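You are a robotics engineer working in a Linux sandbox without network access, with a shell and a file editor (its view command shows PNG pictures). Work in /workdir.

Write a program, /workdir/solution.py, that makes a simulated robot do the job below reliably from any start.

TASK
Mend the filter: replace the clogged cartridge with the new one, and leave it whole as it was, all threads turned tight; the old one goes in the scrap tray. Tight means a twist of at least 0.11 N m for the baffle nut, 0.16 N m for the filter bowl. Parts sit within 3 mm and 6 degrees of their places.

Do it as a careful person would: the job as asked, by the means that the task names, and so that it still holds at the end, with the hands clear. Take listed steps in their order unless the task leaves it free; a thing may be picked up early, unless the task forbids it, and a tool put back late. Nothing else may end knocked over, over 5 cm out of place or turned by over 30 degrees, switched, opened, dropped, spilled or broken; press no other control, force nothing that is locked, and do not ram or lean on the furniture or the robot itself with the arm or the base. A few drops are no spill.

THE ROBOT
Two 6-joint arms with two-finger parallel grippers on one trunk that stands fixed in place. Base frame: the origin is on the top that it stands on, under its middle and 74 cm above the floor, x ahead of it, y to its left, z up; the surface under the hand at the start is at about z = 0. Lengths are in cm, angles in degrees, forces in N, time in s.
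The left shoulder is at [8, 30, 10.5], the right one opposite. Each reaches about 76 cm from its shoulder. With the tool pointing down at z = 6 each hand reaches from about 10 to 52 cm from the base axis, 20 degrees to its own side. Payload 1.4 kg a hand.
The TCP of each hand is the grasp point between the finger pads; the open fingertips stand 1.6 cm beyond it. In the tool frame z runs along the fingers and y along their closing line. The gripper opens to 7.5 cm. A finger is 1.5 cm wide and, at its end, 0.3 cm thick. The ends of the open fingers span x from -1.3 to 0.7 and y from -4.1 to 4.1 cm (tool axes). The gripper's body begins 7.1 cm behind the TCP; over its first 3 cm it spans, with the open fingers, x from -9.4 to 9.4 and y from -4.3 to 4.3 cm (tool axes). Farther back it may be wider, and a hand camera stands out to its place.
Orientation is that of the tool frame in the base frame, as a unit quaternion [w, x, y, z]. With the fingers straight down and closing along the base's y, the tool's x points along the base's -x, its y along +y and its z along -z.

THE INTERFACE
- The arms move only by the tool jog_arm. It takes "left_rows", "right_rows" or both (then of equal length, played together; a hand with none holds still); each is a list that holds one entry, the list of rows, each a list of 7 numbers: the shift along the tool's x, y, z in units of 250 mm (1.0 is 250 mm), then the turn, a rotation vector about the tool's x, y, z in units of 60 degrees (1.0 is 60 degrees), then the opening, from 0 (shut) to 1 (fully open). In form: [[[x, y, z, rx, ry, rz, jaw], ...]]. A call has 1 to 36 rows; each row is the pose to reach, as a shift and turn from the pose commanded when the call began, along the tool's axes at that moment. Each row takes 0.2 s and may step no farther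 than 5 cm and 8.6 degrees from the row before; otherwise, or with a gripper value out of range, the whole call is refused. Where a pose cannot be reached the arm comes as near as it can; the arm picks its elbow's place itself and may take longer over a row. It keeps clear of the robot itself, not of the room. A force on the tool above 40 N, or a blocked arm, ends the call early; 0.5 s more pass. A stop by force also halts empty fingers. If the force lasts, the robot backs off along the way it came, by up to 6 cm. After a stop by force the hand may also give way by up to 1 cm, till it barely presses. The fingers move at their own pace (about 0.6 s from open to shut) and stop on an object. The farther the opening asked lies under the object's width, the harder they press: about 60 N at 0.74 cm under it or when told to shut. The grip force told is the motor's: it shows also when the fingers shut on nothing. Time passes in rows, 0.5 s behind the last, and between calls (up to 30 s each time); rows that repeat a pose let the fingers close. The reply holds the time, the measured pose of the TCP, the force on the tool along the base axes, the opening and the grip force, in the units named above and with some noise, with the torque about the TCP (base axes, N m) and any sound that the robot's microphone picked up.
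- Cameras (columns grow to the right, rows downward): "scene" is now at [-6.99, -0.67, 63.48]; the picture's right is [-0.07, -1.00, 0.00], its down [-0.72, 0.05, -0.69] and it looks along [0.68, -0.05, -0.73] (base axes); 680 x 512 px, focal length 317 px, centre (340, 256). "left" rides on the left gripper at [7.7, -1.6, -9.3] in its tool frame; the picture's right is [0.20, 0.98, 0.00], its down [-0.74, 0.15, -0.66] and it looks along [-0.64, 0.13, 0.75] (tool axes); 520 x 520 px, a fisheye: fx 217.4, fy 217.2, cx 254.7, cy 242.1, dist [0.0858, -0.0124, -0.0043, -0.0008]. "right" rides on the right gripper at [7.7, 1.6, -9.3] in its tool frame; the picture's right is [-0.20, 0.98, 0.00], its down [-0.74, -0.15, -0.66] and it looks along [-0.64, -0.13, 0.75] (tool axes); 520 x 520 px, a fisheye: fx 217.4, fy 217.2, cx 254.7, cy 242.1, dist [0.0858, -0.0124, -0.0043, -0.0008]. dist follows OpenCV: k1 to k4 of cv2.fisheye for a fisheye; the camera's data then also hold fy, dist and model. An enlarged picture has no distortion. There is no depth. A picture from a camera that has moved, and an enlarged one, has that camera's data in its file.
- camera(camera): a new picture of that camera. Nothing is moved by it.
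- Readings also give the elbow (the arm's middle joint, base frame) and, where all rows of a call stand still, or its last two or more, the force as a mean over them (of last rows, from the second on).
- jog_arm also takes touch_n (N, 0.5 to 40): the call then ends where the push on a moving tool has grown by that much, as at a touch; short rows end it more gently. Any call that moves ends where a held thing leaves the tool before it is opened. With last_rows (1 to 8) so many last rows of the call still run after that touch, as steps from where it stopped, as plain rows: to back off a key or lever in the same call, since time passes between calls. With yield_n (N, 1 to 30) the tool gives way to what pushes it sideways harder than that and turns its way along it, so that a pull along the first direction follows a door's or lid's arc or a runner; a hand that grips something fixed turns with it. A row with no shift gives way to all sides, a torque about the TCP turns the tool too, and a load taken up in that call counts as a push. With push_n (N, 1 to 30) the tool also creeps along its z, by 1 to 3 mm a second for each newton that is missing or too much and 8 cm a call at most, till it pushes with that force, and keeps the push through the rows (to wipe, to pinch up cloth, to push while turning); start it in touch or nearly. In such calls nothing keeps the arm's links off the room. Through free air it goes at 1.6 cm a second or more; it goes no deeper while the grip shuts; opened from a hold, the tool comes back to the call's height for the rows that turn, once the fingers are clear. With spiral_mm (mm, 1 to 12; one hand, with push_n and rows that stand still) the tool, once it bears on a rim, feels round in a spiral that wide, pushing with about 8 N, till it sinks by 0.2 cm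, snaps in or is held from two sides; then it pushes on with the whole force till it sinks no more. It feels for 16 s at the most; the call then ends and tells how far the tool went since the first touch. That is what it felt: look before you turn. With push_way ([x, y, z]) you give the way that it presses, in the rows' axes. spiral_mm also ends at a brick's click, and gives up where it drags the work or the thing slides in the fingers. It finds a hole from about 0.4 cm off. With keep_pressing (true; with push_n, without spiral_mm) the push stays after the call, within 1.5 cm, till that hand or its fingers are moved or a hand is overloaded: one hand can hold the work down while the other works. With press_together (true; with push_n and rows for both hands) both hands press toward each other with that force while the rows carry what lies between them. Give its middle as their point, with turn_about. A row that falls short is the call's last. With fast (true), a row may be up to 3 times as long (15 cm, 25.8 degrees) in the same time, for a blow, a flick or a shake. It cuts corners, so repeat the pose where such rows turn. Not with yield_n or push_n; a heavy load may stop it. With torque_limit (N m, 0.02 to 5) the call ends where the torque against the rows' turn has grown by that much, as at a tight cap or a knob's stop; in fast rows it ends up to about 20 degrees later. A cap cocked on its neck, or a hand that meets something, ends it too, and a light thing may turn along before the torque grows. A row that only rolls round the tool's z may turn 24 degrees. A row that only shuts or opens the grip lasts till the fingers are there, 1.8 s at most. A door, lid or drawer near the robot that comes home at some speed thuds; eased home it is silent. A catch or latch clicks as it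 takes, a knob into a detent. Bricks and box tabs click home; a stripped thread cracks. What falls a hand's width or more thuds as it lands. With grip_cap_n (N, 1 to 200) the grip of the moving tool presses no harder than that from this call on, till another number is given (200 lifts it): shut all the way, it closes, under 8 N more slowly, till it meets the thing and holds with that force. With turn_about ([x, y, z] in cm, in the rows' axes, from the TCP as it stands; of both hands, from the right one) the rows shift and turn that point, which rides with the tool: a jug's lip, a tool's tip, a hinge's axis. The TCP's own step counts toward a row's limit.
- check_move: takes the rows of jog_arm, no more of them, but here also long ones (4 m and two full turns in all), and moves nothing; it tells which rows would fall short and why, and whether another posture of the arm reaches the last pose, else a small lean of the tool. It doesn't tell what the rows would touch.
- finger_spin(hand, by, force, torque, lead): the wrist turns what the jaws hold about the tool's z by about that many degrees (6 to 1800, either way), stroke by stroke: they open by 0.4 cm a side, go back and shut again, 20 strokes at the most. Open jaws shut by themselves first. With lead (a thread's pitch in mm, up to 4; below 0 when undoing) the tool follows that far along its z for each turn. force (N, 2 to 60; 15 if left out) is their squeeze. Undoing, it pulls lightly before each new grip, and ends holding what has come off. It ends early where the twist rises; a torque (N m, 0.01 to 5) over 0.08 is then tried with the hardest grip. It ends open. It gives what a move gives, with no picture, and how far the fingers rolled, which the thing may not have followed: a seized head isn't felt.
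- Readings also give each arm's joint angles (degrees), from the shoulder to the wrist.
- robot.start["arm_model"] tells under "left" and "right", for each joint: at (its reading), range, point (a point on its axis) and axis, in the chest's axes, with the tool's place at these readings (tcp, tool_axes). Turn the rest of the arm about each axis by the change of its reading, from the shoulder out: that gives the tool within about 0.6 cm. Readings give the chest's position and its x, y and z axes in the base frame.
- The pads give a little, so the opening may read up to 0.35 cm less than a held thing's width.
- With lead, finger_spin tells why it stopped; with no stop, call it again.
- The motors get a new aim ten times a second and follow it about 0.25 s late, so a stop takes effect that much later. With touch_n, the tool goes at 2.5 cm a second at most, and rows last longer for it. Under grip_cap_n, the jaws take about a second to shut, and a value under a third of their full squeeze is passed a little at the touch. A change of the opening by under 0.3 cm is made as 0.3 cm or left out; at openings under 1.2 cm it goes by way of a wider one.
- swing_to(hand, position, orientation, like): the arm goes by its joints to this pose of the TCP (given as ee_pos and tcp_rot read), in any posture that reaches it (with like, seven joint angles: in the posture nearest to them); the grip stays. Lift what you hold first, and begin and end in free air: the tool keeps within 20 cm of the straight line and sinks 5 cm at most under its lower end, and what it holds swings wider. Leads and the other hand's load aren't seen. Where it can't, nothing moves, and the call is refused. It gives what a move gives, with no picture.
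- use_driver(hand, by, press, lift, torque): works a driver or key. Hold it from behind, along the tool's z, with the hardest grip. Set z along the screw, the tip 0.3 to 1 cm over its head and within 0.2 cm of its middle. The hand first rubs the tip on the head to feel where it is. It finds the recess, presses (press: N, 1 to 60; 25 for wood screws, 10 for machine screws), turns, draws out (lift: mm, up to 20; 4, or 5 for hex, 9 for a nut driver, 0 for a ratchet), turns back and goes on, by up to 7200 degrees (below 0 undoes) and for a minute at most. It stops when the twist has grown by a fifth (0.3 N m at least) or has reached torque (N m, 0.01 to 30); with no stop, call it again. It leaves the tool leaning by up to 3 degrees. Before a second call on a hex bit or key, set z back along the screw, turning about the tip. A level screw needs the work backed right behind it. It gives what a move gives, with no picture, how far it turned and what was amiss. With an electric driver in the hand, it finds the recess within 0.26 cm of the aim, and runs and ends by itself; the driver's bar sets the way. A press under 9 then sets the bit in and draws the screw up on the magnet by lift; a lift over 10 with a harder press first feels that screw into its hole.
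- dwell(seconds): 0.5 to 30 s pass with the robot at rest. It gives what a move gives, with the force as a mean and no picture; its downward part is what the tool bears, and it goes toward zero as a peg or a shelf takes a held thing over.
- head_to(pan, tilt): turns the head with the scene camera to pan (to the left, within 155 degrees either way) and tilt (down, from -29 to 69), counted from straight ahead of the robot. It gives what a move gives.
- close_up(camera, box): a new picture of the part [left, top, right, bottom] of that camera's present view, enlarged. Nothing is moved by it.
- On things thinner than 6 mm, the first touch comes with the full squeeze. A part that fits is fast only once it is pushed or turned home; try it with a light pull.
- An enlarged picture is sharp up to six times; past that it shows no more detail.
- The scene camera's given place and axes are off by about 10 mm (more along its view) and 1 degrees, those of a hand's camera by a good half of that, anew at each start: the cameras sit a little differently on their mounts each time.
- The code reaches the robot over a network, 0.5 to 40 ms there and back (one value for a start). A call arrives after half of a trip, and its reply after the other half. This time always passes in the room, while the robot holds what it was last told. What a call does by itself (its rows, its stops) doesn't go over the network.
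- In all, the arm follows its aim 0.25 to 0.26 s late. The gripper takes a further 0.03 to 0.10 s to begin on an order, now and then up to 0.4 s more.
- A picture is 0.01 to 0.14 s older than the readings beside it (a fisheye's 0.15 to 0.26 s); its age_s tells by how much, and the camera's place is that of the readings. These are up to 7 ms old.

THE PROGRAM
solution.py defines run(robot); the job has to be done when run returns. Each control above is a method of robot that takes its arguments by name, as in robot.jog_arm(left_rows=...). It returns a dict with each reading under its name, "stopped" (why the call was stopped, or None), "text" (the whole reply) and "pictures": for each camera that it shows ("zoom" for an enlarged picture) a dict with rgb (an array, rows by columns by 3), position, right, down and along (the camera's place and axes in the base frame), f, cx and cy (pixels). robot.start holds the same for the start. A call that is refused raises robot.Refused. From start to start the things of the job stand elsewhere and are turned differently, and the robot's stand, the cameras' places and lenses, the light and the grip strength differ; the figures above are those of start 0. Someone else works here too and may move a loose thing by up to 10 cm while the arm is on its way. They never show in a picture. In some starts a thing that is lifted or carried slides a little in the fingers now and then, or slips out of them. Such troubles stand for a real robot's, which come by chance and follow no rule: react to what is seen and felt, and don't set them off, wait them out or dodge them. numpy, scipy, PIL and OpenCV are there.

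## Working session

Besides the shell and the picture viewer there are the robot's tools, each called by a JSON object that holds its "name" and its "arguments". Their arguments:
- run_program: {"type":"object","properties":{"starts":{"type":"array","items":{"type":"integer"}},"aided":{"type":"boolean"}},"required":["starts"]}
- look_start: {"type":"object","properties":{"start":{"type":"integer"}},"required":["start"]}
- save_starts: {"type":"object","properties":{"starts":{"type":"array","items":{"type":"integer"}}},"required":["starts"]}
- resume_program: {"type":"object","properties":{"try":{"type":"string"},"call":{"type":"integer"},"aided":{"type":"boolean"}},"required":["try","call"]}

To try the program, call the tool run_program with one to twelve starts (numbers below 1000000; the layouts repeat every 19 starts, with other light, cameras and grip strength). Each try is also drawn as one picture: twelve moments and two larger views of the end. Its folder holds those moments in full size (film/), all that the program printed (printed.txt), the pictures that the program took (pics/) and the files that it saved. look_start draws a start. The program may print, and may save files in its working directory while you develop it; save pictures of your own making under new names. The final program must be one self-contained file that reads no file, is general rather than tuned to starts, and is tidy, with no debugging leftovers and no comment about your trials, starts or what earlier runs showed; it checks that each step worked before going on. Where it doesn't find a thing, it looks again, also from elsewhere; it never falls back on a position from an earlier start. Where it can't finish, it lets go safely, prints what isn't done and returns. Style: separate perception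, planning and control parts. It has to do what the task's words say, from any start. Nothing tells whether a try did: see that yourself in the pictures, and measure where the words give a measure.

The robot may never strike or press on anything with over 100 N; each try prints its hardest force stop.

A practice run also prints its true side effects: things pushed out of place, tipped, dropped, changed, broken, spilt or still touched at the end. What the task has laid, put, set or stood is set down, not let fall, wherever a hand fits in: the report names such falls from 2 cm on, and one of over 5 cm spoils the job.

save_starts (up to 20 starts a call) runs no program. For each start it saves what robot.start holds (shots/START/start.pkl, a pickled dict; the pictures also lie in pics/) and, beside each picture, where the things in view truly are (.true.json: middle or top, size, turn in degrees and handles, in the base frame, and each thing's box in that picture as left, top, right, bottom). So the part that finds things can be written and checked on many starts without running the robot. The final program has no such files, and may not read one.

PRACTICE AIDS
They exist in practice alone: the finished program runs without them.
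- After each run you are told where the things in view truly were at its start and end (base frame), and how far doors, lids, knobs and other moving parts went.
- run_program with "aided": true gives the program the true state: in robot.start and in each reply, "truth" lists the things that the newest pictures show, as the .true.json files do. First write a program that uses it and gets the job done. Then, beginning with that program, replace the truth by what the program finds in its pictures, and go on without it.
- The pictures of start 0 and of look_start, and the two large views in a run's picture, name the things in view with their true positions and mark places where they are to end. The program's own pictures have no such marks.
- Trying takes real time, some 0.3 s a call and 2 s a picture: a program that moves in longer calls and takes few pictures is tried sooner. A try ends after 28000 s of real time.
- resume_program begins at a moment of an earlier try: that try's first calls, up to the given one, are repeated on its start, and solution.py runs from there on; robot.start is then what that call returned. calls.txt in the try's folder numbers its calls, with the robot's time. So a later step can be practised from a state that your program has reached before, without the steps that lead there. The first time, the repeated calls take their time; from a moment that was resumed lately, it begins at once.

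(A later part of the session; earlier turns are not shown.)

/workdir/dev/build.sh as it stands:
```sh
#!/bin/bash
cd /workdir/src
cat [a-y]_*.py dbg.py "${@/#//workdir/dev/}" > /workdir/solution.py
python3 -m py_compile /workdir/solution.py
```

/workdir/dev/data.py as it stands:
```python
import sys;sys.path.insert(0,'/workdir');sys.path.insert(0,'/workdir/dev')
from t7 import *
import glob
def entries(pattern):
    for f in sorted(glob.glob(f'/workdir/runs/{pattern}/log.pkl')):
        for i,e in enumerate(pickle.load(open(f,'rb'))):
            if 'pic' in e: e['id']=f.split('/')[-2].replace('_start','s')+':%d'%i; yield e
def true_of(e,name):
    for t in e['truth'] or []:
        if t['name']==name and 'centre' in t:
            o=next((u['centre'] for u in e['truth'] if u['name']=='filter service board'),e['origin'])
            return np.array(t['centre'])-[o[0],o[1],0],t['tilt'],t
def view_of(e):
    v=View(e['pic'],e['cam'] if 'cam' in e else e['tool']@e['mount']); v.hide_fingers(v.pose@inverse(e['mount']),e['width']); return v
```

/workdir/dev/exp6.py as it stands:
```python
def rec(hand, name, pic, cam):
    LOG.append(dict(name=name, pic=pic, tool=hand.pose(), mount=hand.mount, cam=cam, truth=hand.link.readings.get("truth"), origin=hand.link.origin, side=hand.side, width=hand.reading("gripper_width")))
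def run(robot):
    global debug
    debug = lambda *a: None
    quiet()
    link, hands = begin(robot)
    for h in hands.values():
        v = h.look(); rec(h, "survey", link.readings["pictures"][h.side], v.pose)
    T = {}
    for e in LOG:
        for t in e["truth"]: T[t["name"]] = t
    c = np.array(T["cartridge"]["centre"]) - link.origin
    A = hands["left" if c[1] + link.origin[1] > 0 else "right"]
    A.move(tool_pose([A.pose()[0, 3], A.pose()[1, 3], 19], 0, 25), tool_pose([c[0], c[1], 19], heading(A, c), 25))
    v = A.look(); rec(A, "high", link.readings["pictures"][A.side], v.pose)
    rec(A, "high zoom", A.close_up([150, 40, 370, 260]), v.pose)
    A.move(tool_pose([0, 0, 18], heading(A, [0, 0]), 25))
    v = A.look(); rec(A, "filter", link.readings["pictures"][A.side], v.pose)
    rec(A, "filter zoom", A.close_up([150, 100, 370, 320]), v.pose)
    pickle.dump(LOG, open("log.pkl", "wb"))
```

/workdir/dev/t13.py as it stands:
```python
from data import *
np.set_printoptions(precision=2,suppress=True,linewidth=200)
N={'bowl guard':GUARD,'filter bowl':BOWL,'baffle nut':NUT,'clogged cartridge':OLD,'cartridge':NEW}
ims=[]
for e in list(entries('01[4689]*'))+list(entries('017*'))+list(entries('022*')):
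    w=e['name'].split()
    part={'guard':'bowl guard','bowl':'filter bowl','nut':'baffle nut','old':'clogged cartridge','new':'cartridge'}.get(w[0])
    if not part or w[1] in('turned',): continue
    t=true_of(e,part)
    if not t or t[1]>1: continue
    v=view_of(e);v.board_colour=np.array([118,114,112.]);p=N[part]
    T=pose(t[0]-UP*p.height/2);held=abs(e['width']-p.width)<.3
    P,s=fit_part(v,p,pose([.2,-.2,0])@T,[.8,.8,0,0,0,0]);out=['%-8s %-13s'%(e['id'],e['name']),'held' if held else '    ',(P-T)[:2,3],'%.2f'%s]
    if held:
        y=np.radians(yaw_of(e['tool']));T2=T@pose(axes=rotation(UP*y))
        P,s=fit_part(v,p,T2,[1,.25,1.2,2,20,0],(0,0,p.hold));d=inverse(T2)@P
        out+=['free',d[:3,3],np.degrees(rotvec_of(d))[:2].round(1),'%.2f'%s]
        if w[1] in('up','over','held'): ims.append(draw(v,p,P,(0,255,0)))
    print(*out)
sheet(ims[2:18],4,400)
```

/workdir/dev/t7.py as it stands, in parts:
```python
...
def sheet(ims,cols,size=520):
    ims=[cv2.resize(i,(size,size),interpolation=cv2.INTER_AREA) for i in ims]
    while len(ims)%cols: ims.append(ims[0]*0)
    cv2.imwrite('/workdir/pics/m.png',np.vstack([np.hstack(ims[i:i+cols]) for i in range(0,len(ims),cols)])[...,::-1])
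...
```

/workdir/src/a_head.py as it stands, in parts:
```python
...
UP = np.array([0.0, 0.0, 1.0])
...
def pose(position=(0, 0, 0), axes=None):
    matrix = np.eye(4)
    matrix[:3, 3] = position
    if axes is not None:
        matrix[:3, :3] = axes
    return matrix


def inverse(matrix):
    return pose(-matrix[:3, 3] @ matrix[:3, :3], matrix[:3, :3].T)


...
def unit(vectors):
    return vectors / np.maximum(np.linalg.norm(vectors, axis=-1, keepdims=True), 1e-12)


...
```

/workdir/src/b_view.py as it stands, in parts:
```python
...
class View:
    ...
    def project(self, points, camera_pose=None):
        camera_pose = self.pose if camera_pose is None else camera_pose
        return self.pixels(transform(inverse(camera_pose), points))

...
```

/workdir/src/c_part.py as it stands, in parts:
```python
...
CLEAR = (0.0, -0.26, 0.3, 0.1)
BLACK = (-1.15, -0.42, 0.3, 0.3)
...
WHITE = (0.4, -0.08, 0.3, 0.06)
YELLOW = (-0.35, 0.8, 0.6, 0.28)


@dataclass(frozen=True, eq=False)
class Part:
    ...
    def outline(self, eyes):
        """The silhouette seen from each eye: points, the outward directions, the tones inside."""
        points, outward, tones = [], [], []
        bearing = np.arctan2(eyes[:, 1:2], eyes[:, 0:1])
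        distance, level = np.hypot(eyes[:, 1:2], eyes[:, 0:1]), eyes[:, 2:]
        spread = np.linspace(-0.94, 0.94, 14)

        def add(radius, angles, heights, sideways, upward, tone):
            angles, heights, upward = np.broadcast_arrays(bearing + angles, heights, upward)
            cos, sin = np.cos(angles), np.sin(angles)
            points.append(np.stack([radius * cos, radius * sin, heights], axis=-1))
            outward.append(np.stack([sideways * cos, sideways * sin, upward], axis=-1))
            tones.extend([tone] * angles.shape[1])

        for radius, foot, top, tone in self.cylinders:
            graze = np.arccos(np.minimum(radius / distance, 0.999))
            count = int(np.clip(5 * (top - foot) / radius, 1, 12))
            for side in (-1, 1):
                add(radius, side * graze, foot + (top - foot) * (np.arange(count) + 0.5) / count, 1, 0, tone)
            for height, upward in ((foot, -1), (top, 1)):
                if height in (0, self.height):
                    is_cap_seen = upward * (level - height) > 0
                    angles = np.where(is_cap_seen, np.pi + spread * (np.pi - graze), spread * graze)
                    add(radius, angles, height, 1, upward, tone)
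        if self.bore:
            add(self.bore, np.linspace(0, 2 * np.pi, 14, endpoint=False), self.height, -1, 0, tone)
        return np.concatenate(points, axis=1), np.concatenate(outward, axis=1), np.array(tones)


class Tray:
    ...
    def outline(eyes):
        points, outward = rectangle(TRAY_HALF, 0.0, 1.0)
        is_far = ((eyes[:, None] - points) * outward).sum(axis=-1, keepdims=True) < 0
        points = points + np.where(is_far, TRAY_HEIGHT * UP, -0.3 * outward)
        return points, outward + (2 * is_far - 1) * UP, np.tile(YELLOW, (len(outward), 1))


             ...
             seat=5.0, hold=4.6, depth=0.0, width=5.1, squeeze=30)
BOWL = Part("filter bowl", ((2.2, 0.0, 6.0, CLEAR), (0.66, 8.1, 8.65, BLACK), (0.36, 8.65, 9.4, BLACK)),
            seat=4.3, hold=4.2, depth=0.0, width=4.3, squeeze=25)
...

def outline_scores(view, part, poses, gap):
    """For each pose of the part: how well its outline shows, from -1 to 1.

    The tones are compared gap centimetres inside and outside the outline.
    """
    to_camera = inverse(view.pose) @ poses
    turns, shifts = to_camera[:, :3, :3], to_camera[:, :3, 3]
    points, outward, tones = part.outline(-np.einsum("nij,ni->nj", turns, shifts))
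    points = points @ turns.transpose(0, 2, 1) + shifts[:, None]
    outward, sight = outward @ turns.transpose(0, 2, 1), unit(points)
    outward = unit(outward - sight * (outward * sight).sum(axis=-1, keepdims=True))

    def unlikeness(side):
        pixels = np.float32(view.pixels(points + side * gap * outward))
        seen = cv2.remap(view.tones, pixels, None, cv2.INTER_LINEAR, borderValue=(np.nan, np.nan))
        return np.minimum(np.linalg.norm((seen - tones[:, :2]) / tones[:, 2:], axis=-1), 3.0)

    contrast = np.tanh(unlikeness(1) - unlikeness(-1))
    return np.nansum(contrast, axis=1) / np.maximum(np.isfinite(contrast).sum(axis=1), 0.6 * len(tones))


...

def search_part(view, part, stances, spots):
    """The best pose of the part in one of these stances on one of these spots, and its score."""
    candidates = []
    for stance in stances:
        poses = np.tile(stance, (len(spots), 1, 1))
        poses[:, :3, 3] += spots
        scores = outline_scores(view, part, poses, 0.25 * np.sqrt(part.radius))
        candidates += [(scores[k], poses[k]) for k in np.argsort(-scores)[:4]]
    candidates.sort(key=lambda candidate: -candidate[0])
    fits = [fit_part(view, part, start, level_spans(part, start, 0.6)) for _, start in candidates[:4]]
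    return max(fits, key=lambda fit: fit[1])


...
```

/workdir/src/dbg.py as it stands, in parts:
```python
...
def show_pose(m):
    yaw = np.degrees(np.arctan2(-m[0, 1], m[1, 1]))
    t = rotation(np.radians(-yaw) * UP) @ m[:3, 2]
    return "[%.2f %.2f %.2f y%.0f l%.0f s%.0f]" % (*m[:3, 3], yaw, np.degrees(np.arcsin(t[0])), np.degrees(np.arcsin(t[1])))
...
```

View /workdir/pics/m.png

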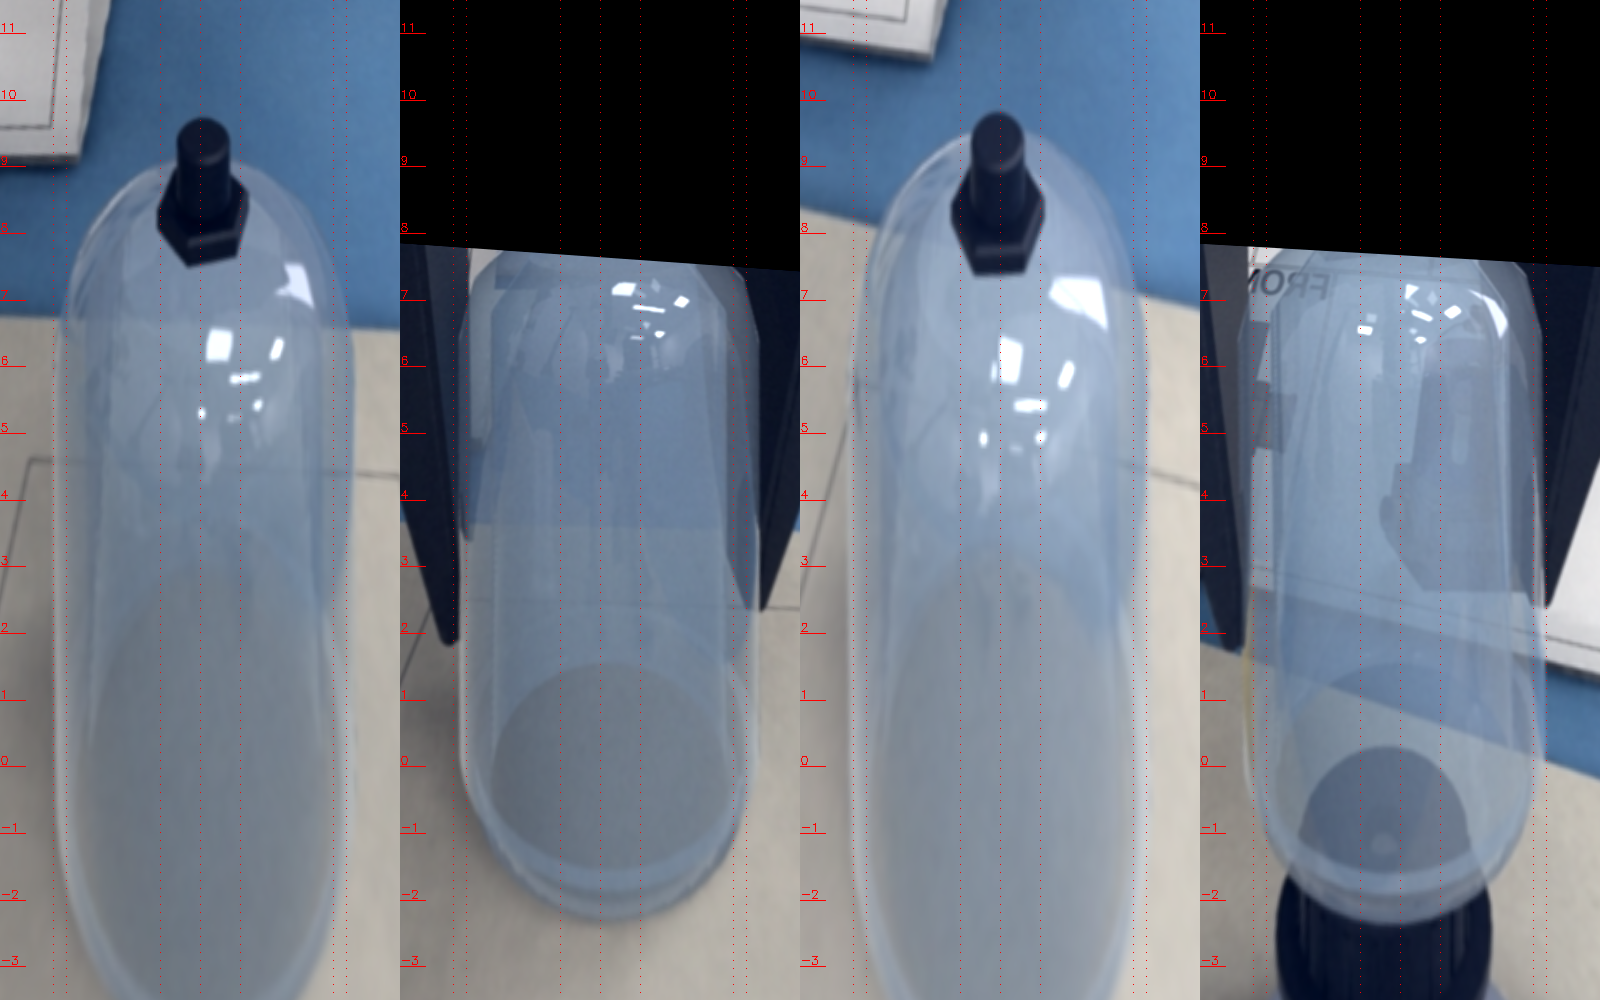

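```bash
cd /workdir/dev && cat > t14.py <<'E'
from data import *
E={e['id']:e for e in list(entries('016*'))+list(entries('019*'))+list(entries('018*'))+list(entries('014*'))}
ims=[]
for k,n,h,rs in (('016s5:5','filter bowl',9.4,(1.8,2,2.2)),('016s5:4','filter bowl',9.4,(1.8,2,2.2)),('016s5:2','filter bowl',9.4,(1.8,2,2.2)),('014s5:7','bowl guard',5.8,(2.4,2.6)),('014s5:9','bowl guard',5.8,(2.4,2.6)),('018s5:2','clogged cartridge',3.4,(1.3,))):
    e=E[k];v=view_of(e);t=true_of(e,n);c=t[0]-UP*h/2
    print(k,c,v.pose[:3,3],show_pose(e['tool']))
    im=np.ascontiguousarray(np.uint8(np.clip((cv2.resize(v.rgb,None,fx=3,fy=3,interpolation=cv2.INTER_CUBIC)-30.)*1.7,0,255)))
    a=np.linspace(0,6.28,50)
    for r,col in zip(rs,((255,0,0),(0,255,0),(255,255,0))):
      for z in (0,h) if h<9 else (0,):
        for p in v.project(c+np.c_[r*np.cos(a),r*np.sin(a),0*a+z]): cv2.circle(im,tuple(np.int32(p*3+1).tolist()),2,col,-1)
    m=np.int32(v.project(c+UP*(0 if h>9 else h/2))*3);R=300 if h!=5.8 else 480
    ims.append(np.pad(im,((R,R),(R,R),(0,0)))[m[1]:m[1]+2*R,m[0]:m[0]+2*R])
sheet(ims,3,530)
E
python3 t14.py
```

```text
016s5:5 [ 5.3 19.4  0.8] [-4.09314901 19.72942303 18.42725154] [5.45 19.47 12.58 y-10 l15 s0]
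016s5:4 [ 5.3 19.4  0.8] [-4.12688648 19.77035073 10.37186992] [5.43 19.51 4.55 y-10 l15 s-0]
016s5:2 [ 0.   0.2 10.8] [-8.93510198  3.54398646 20.43393193] [-0.02 0.07 14.62 y-30 l15 s0]
014s5:7 [ 0.   0.1 14.7] [-9.51272189  3.88695257 24.1459242 ] [-0.04 0.05 19.58 y-30 l22 s-0]
014s5:9 [-4.9 20.4  0.8] [-14.71296732  18.99604728  10.16282835] [-4.62 20.38 5.53 y-0 l22 s-0]
018s5:2 [ 0.1  0.  10.8] [-9.62470021  5.11553916 17.25881342] [-0.19 0.26 13.70 y-35 l28 s-0]
```

View /workdir/pics/m.png

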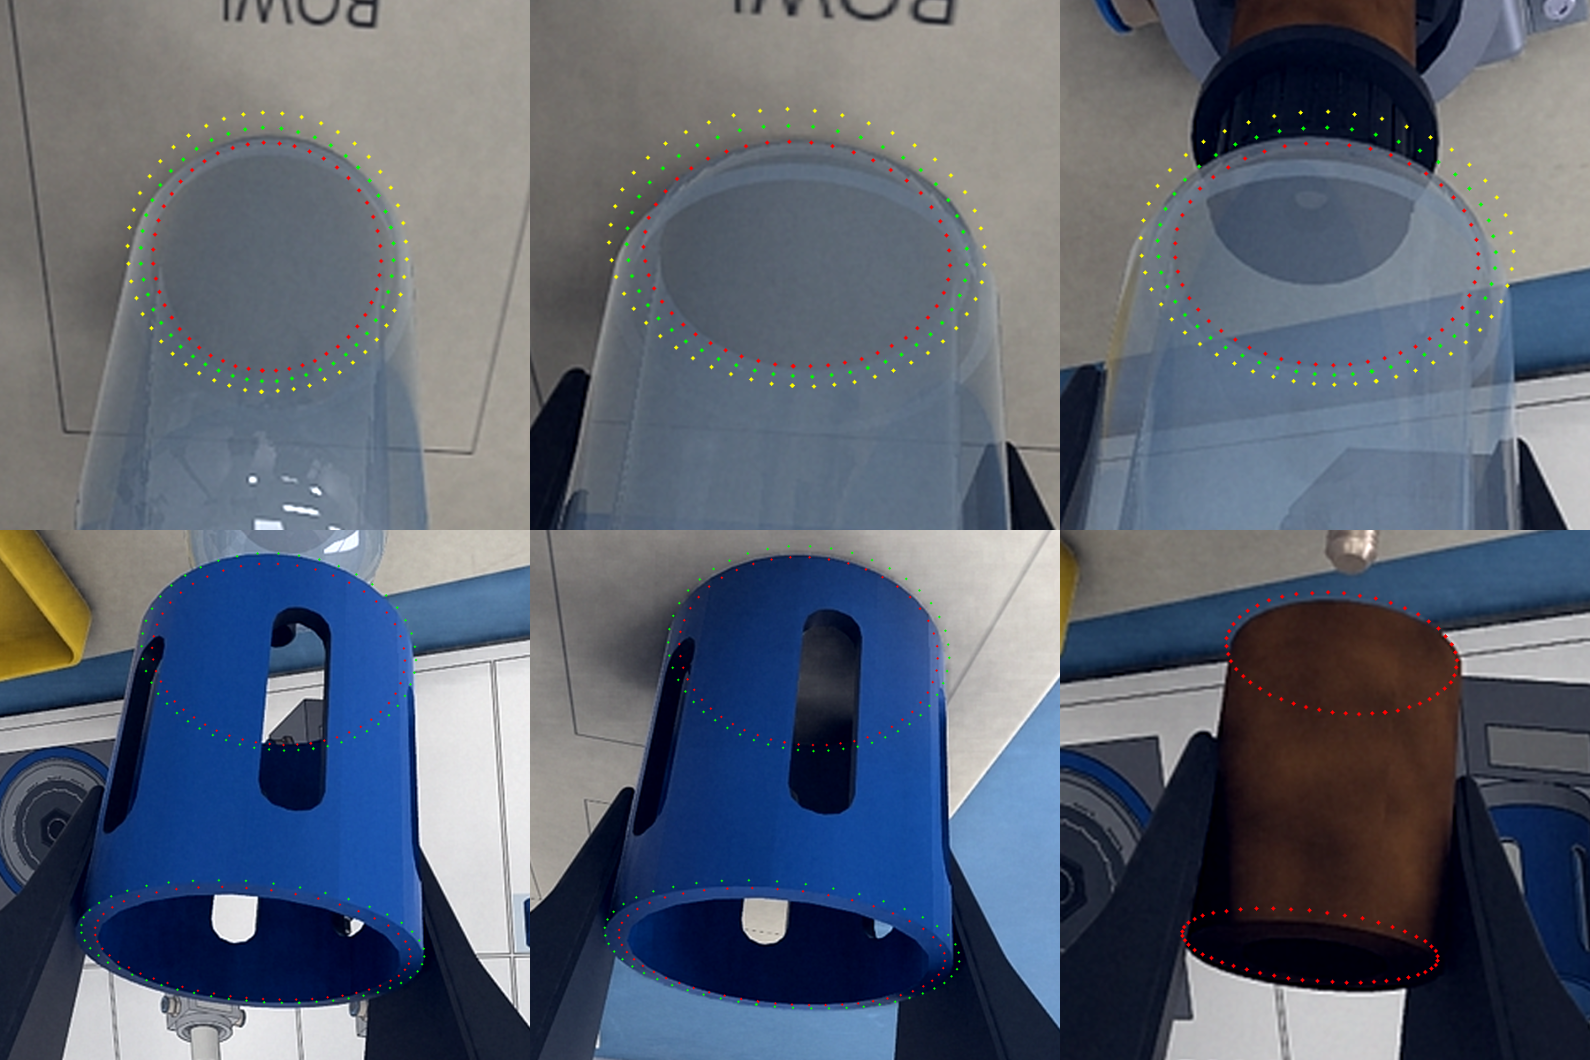

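```bash
cd /workdir && python3 - <<'E'
p='/workdir/src/c_part.py'; s=open(p).read()
s=s.replace("((2.2, 0.0, 6.0, CLEAR), (0.66, 8.1, 8.65, BLACK), (0.36, 8.65, 9.4, BLACK)),","((1.97, 0.0, 0.6, CLEAR), (2.2, 0.6, 6.3, CLEAR),\n                            (0.66, 8.15, 8.6, BLACK), (0.38, 8.6, 9.4, BLACK)),")
a=s.index('def outline_scores'); b=s.index('def search_part')
s=s[:a]+'''def outline_scores(view, part, poses, gap, edges=0.0):
    """For each pose of the part: how well its outline shows, from -1 to 1.

    The tones are compared gap centimetres inside and outside the outline.  edges is the
    share that any edge along the outline earns, whatever its tones.
    """
    to_camera = inverse(view.pose) @ poses
    turns, shifts = to_camera[:, :3, :3], to_camera[:, :3, 3]
    points, outward, tones = part.outline(-np.einsum("nij,ni->nj", turns, shifts))
    points = points @ turns.transpose(0, 2, 1) + shifts[:, None]
    outward, sight = outward @ turns.transpose(0, 2, 1), unit(points)
    outward = unit(outward - sight * (outward * sight).sum(axis=-1, keepdims=True))

    def tones_at(direction):
        pixels = np.float32(view.pixels(points + gap * direction))
        return cv2.remap(view.tones, pixels, None, cv2.INTER_LINEAR, borderValue=(np.nan, np.nan))

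    def unlikeness(seen):
        return np.minimum(np.linalg.norm((seen - tones[:, :2]) / tones[:, 2:], axis=-1), 3.0)

    inside, outside = tones_at(-outward), tones_at(outward)
    contrast = np.tanh(unlikeness(outside) - unlikeness(inside))
    if edges:
        along = np.cross(sight, outward)
        across, lengthwise = (np.linalg.norm(change / EDGE_CONTRAST, axis=-1)
                              for change in (outside - inside, tones_at(along) - tones_at(-along)))
        sharpness = (across - lengthwise) / (across + 1)
        contrast = (1 - edges) * contrast + edges * sharpness
    return np.nansum(contrast, axis=1) / np.maximum(np.isfinite(contrast).sum(axis=1), 0.6 * len(tones))


def fit_part(view, part, start, spans, pivot=(0, 0, 0), edges=0.4):
    """The pose near start where the part's outline shows best, and its score.

    spans tells how far it may lie off along its own axes and be turned about them.
    """
    spans = np.array(spans, float)
    lever = np.array([1, 1, 1, *[np.radians(max(part.height / 2, part.radius))] * 3])
    pixel = np.linalg.norm(start[:3, 3] - view.pose[:3, 3]) / view.focal[0]
    finest = max(0.05, 0.02 * part.radius, 1.3 * pixel)
    chance = np.random.default_rng(0)
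    steps = np.vstack([0 * spans, chance.uniform(-1, 1, (300 * np.count_nonzero(spans), 6)) * spans])
    for gap in np.maximum([0.2, 0.15, 0.11, 0.08, 0.06, 0, 0, 0], finest):
        poses = np.tile(np.eye(4), (len(steps), 1, 1))
        poses[:, :3, :3] = Rotation.from_rotvec(steps[:, 3:], degrees=True).as_matrix()
        poses[:, :3, 3] = steps[:, :3] + pivot - poses[:, :3, :3] @ pivot
        poses = start @ poses
        scores = outline_scores(view, part, poses, gap, edges)
        order = np.argsort(-scores)
        best = steps[order[:24]]
        scatter = np.cov(best.T) + np.diag((spans > 0) * (0.15 * gap / lever) ** 2)
        fresh = best[chance.integers(0, 12, 300)] + chance.multivariate_normal(np.zeros(6), scatter, 300)
        steps = np.vstack([best, 0 * spans, np.clip(fresh, -spans, spans)])
    return poses[order[0]], scores[order[0]]


'''+s[b:]
s=s.replace("YELLOW = (-0.35, 0.8, 0.6, 0.28)\n","YELLOW = (-0.35, 0.8, 0.6, 0.28)\nEDGE_CONTRAST = (0.1, 0.06)\n")
s=s.replace('''                    add(radius, angles, height, 1, upward, tone)
''','''                    add(radius, angles, height, 1, upward, tone)
        add(radius, spread * graze, self.height, 1, -1, ANY)
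''')
s=s.replace("EDGE_CONTRAST =","ANY = (0.0, 0.0, np.inf, np.inf)\nEDGE_CONTRAST =")
open(p,'w').write(s)
E
dev/build.sh exp_base.py exp5.py exp6.py; cd dev; sed -i 's/(0,0,p.hold));d=/(0,0,p.hold),edges=.85);d=/' t13.py; python3 t13.py
```

```text
014s5:2  guard open         [ 0.05 -0.06] 0.56
014s5:3  guard held    held [ 0.06 -0.03] 0.56 free [-0.04  0.02  0.12] [0.8 1.3] 0.62
014s5:4  guard up      held [ 0.09 -0.06] 0.58 free [-0.01 -0.01 -0.14] [-0.9  4.8] 0.67
014s5:5  guard up      held [0.02 0.03] 0.69 free [-0.04  0.01  0.  ] [-0.3  0.2] 0.72
014s5:6  guard up      held [0.12 0.05] 0.68 free [0.05 0.1  0.02] [-0.1  0.3] 0.72
014s5:7  guard up      held [ 0.04 -0.07] 0.67 free [ 0.06 -0.04  0.02] [-0.3 -0.3] 0.72
014s5:8  guard over    held [0.21 0.1 ] 0.68 free [ 0.14  0.07 -0.03] [-0.6  1.3] 0.70
014s5:9  guard down    held [ 0.22 -0.01] 0.65 free [ 0.14 -0.04 -0.03] [-1.5  2.3] 0.71
014s5:10 guard parked       [ 0.14 -0.02] 0.65
014s5:11 bowl above         [ 0.02 -0.09] 0.41
016s5:1  bowl up       held [ 0.05 -0.11] 0.22 free [ 0.55 -0.03 -0.72] [-2.   5.3] 0.24
016s5:2  bowl up       held [ 0.02 -0.1 ] 0.24 free [ 0.18 -0.02 -0.35] [-2.   6.3] 0.29
016s5:3  bowl over     held [0.11 0.06] 0.23 free [ 1.11  0.23 -0.78] [  0.3 -19.2] 0.24
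016s5:4  bowl down     held [0.07 0.13] 0.23 free [ 0.77  0.17 -0.39] [  1.8 -19.9] 0.24
016s5:5  bowl parked        [0.09 0.03] 0.54
016s5:6  nut above          [ 0.03 -0.08] 0.47
016s5:7  nut open           [-0.1  -0.14] 0.52
016s5:8  nut held           [-0.1  -0.11] 0.55
018s5:0  old held      held [ 0.15 -0.11] 0.44 free [ 0.06 -0.02  0.01] [-0.5  1. ] 0.47
018s5:1  old up        held [ 0.25 -0.11] 0.47 free [-0.07 -0.04  0.18] [-1.5 -0.4] 0.60
018s5:2  old up        held [ 0.19 -0.02] 0.48 free [-0.18  0.05  0.18] [ 0.8 -0.3] 0.60
018s5:3  old over      held [ 0.79 -0.37] 0.21 free [-0.32 -0.11  0.17] [-2.  2.] 0.50
018s5:4  old down      held [-0.11  0.16] 0.22 free [-0.53 -0.1   0.29] [-1.   0.2] 0.50
018s5:5  old in tray        [ 0.02 -0.04] 0.34
018s5:7  new above          [0.12 0.01] 0.53
018s5:8  new open           [ 0.18 -0.05] 0.25
018s5:9  new held      held [0.32 0.19] 0.19 free [ 0.23 -0.02 -0.09] [-1.1  1. ] 0.34
018s5:10 new over      held [ 0.09 -0.11] 0.30 free [-0.08 -0.06  0.17] [0.5 0.6] 0.42
018s5:11 new low       held [ 0.04 -0.04] 0.38 free [-0.14 -0.01  0.13] [0.6 0.9] 0.44
018s5:12 new down      held [ 0.07 -0.04] 0.35 free [ 0.05  0.02 -0.01] [-0.9  1.2] 0.42
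018s5:13 new seated         [ 0.01 -0.11] 0.63
018s5:14 nut above          [ 0.11 -0.04] 0.55
018s5:15 nut held      held [ 0.07 -0.04] 0.63 free [ 0.15  0.04 -0.06] [ 1.  -0.4] 0.63
018s5:16 nut over      held [-0.01 -0.25] 0.57 free [ 0.27 -0.14 -0.11] [-0.  -0.6] 0.57
018s5:17 nut down      held [ 0.07 -0.16] 0.58 free [ 0.19 -0.1  -0.06] [-1.5  0.4] 0.59
019s5:1  nut tight     held [-0.01  0.03] 0.63 free [-0.11 -0.02  0.07] [-0.8  0.1] 0.65
019s5:2  nut done           [ 0.05 -0.1 ] 0.50
019s5:3  bowl above         [ 0.02 -0.01] 0.54
019s5:4  bowl held     held [ 0.09 -0.03] 0.25 free [ 0.07  0.02 -0.03] [0.5 1.7] 0.25
019s5:5  bowl over     held [-0.04 -0.06] 0.23 free [-0.04 -0.01 -0.27] [1.1 9.9] 0.25
019s5:6  bowl low      held [ 0.   -0.11] 0.27 free [ 0.19 -0.11 -0.26] [-0.5  3.6] 0.28
019s5:7  bowl down     held [ 0.05 -0.11] 0.19 free [ 0.05 -0.06  0.12] [ 0.8 -2.3] 0.22
019s5:10 bowl tight    held [ 0.5  -0.11] 0.10 free [ 0.67  0.05 -0.14] [-2.   2.6] 0.14
017s5:15 nut up        held [ 0.07 -0.09] 0.66 free [ 0.03 -0.08  0.07] [-0.6 -0.1] 0.63
017s5:16 nut over      held [ 0.13 -0.  ] 0.66 free [0.04 0.02 0.05] [0.4 0.8] 0.63
017s5:17 nut down      held [ 0.1  -0.04] 0.67 free [-0.04 -0.03  0.1 ] [-0.2 -0.4] 0.67
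017s5:18 nut parked         [ 0.05 -0.04] 0.48
017s5:19 old above          [ 0.03 -0.06] 0.67
022s5:1  bowl tight    held [-0.24 -0.47] 0.10 free [ 1.34  0.   -0.53] [ -2. -20.] 0.13
022s5:2  bowl left          [-0.03 -0.05] 0.39
022s5:3  guard above        [ 0.17 -0.02] 0.67
022s5:4  guard held    held [0.26 0.02] 0.67 free [0.16 0.03 0.02] [0.  1.2] 0.70
022s5:5  guard over    held [ 0.01 -0.04] 0.60 free [-0.05 -0.01  0.05] [0.3 0.3] 0.71
```

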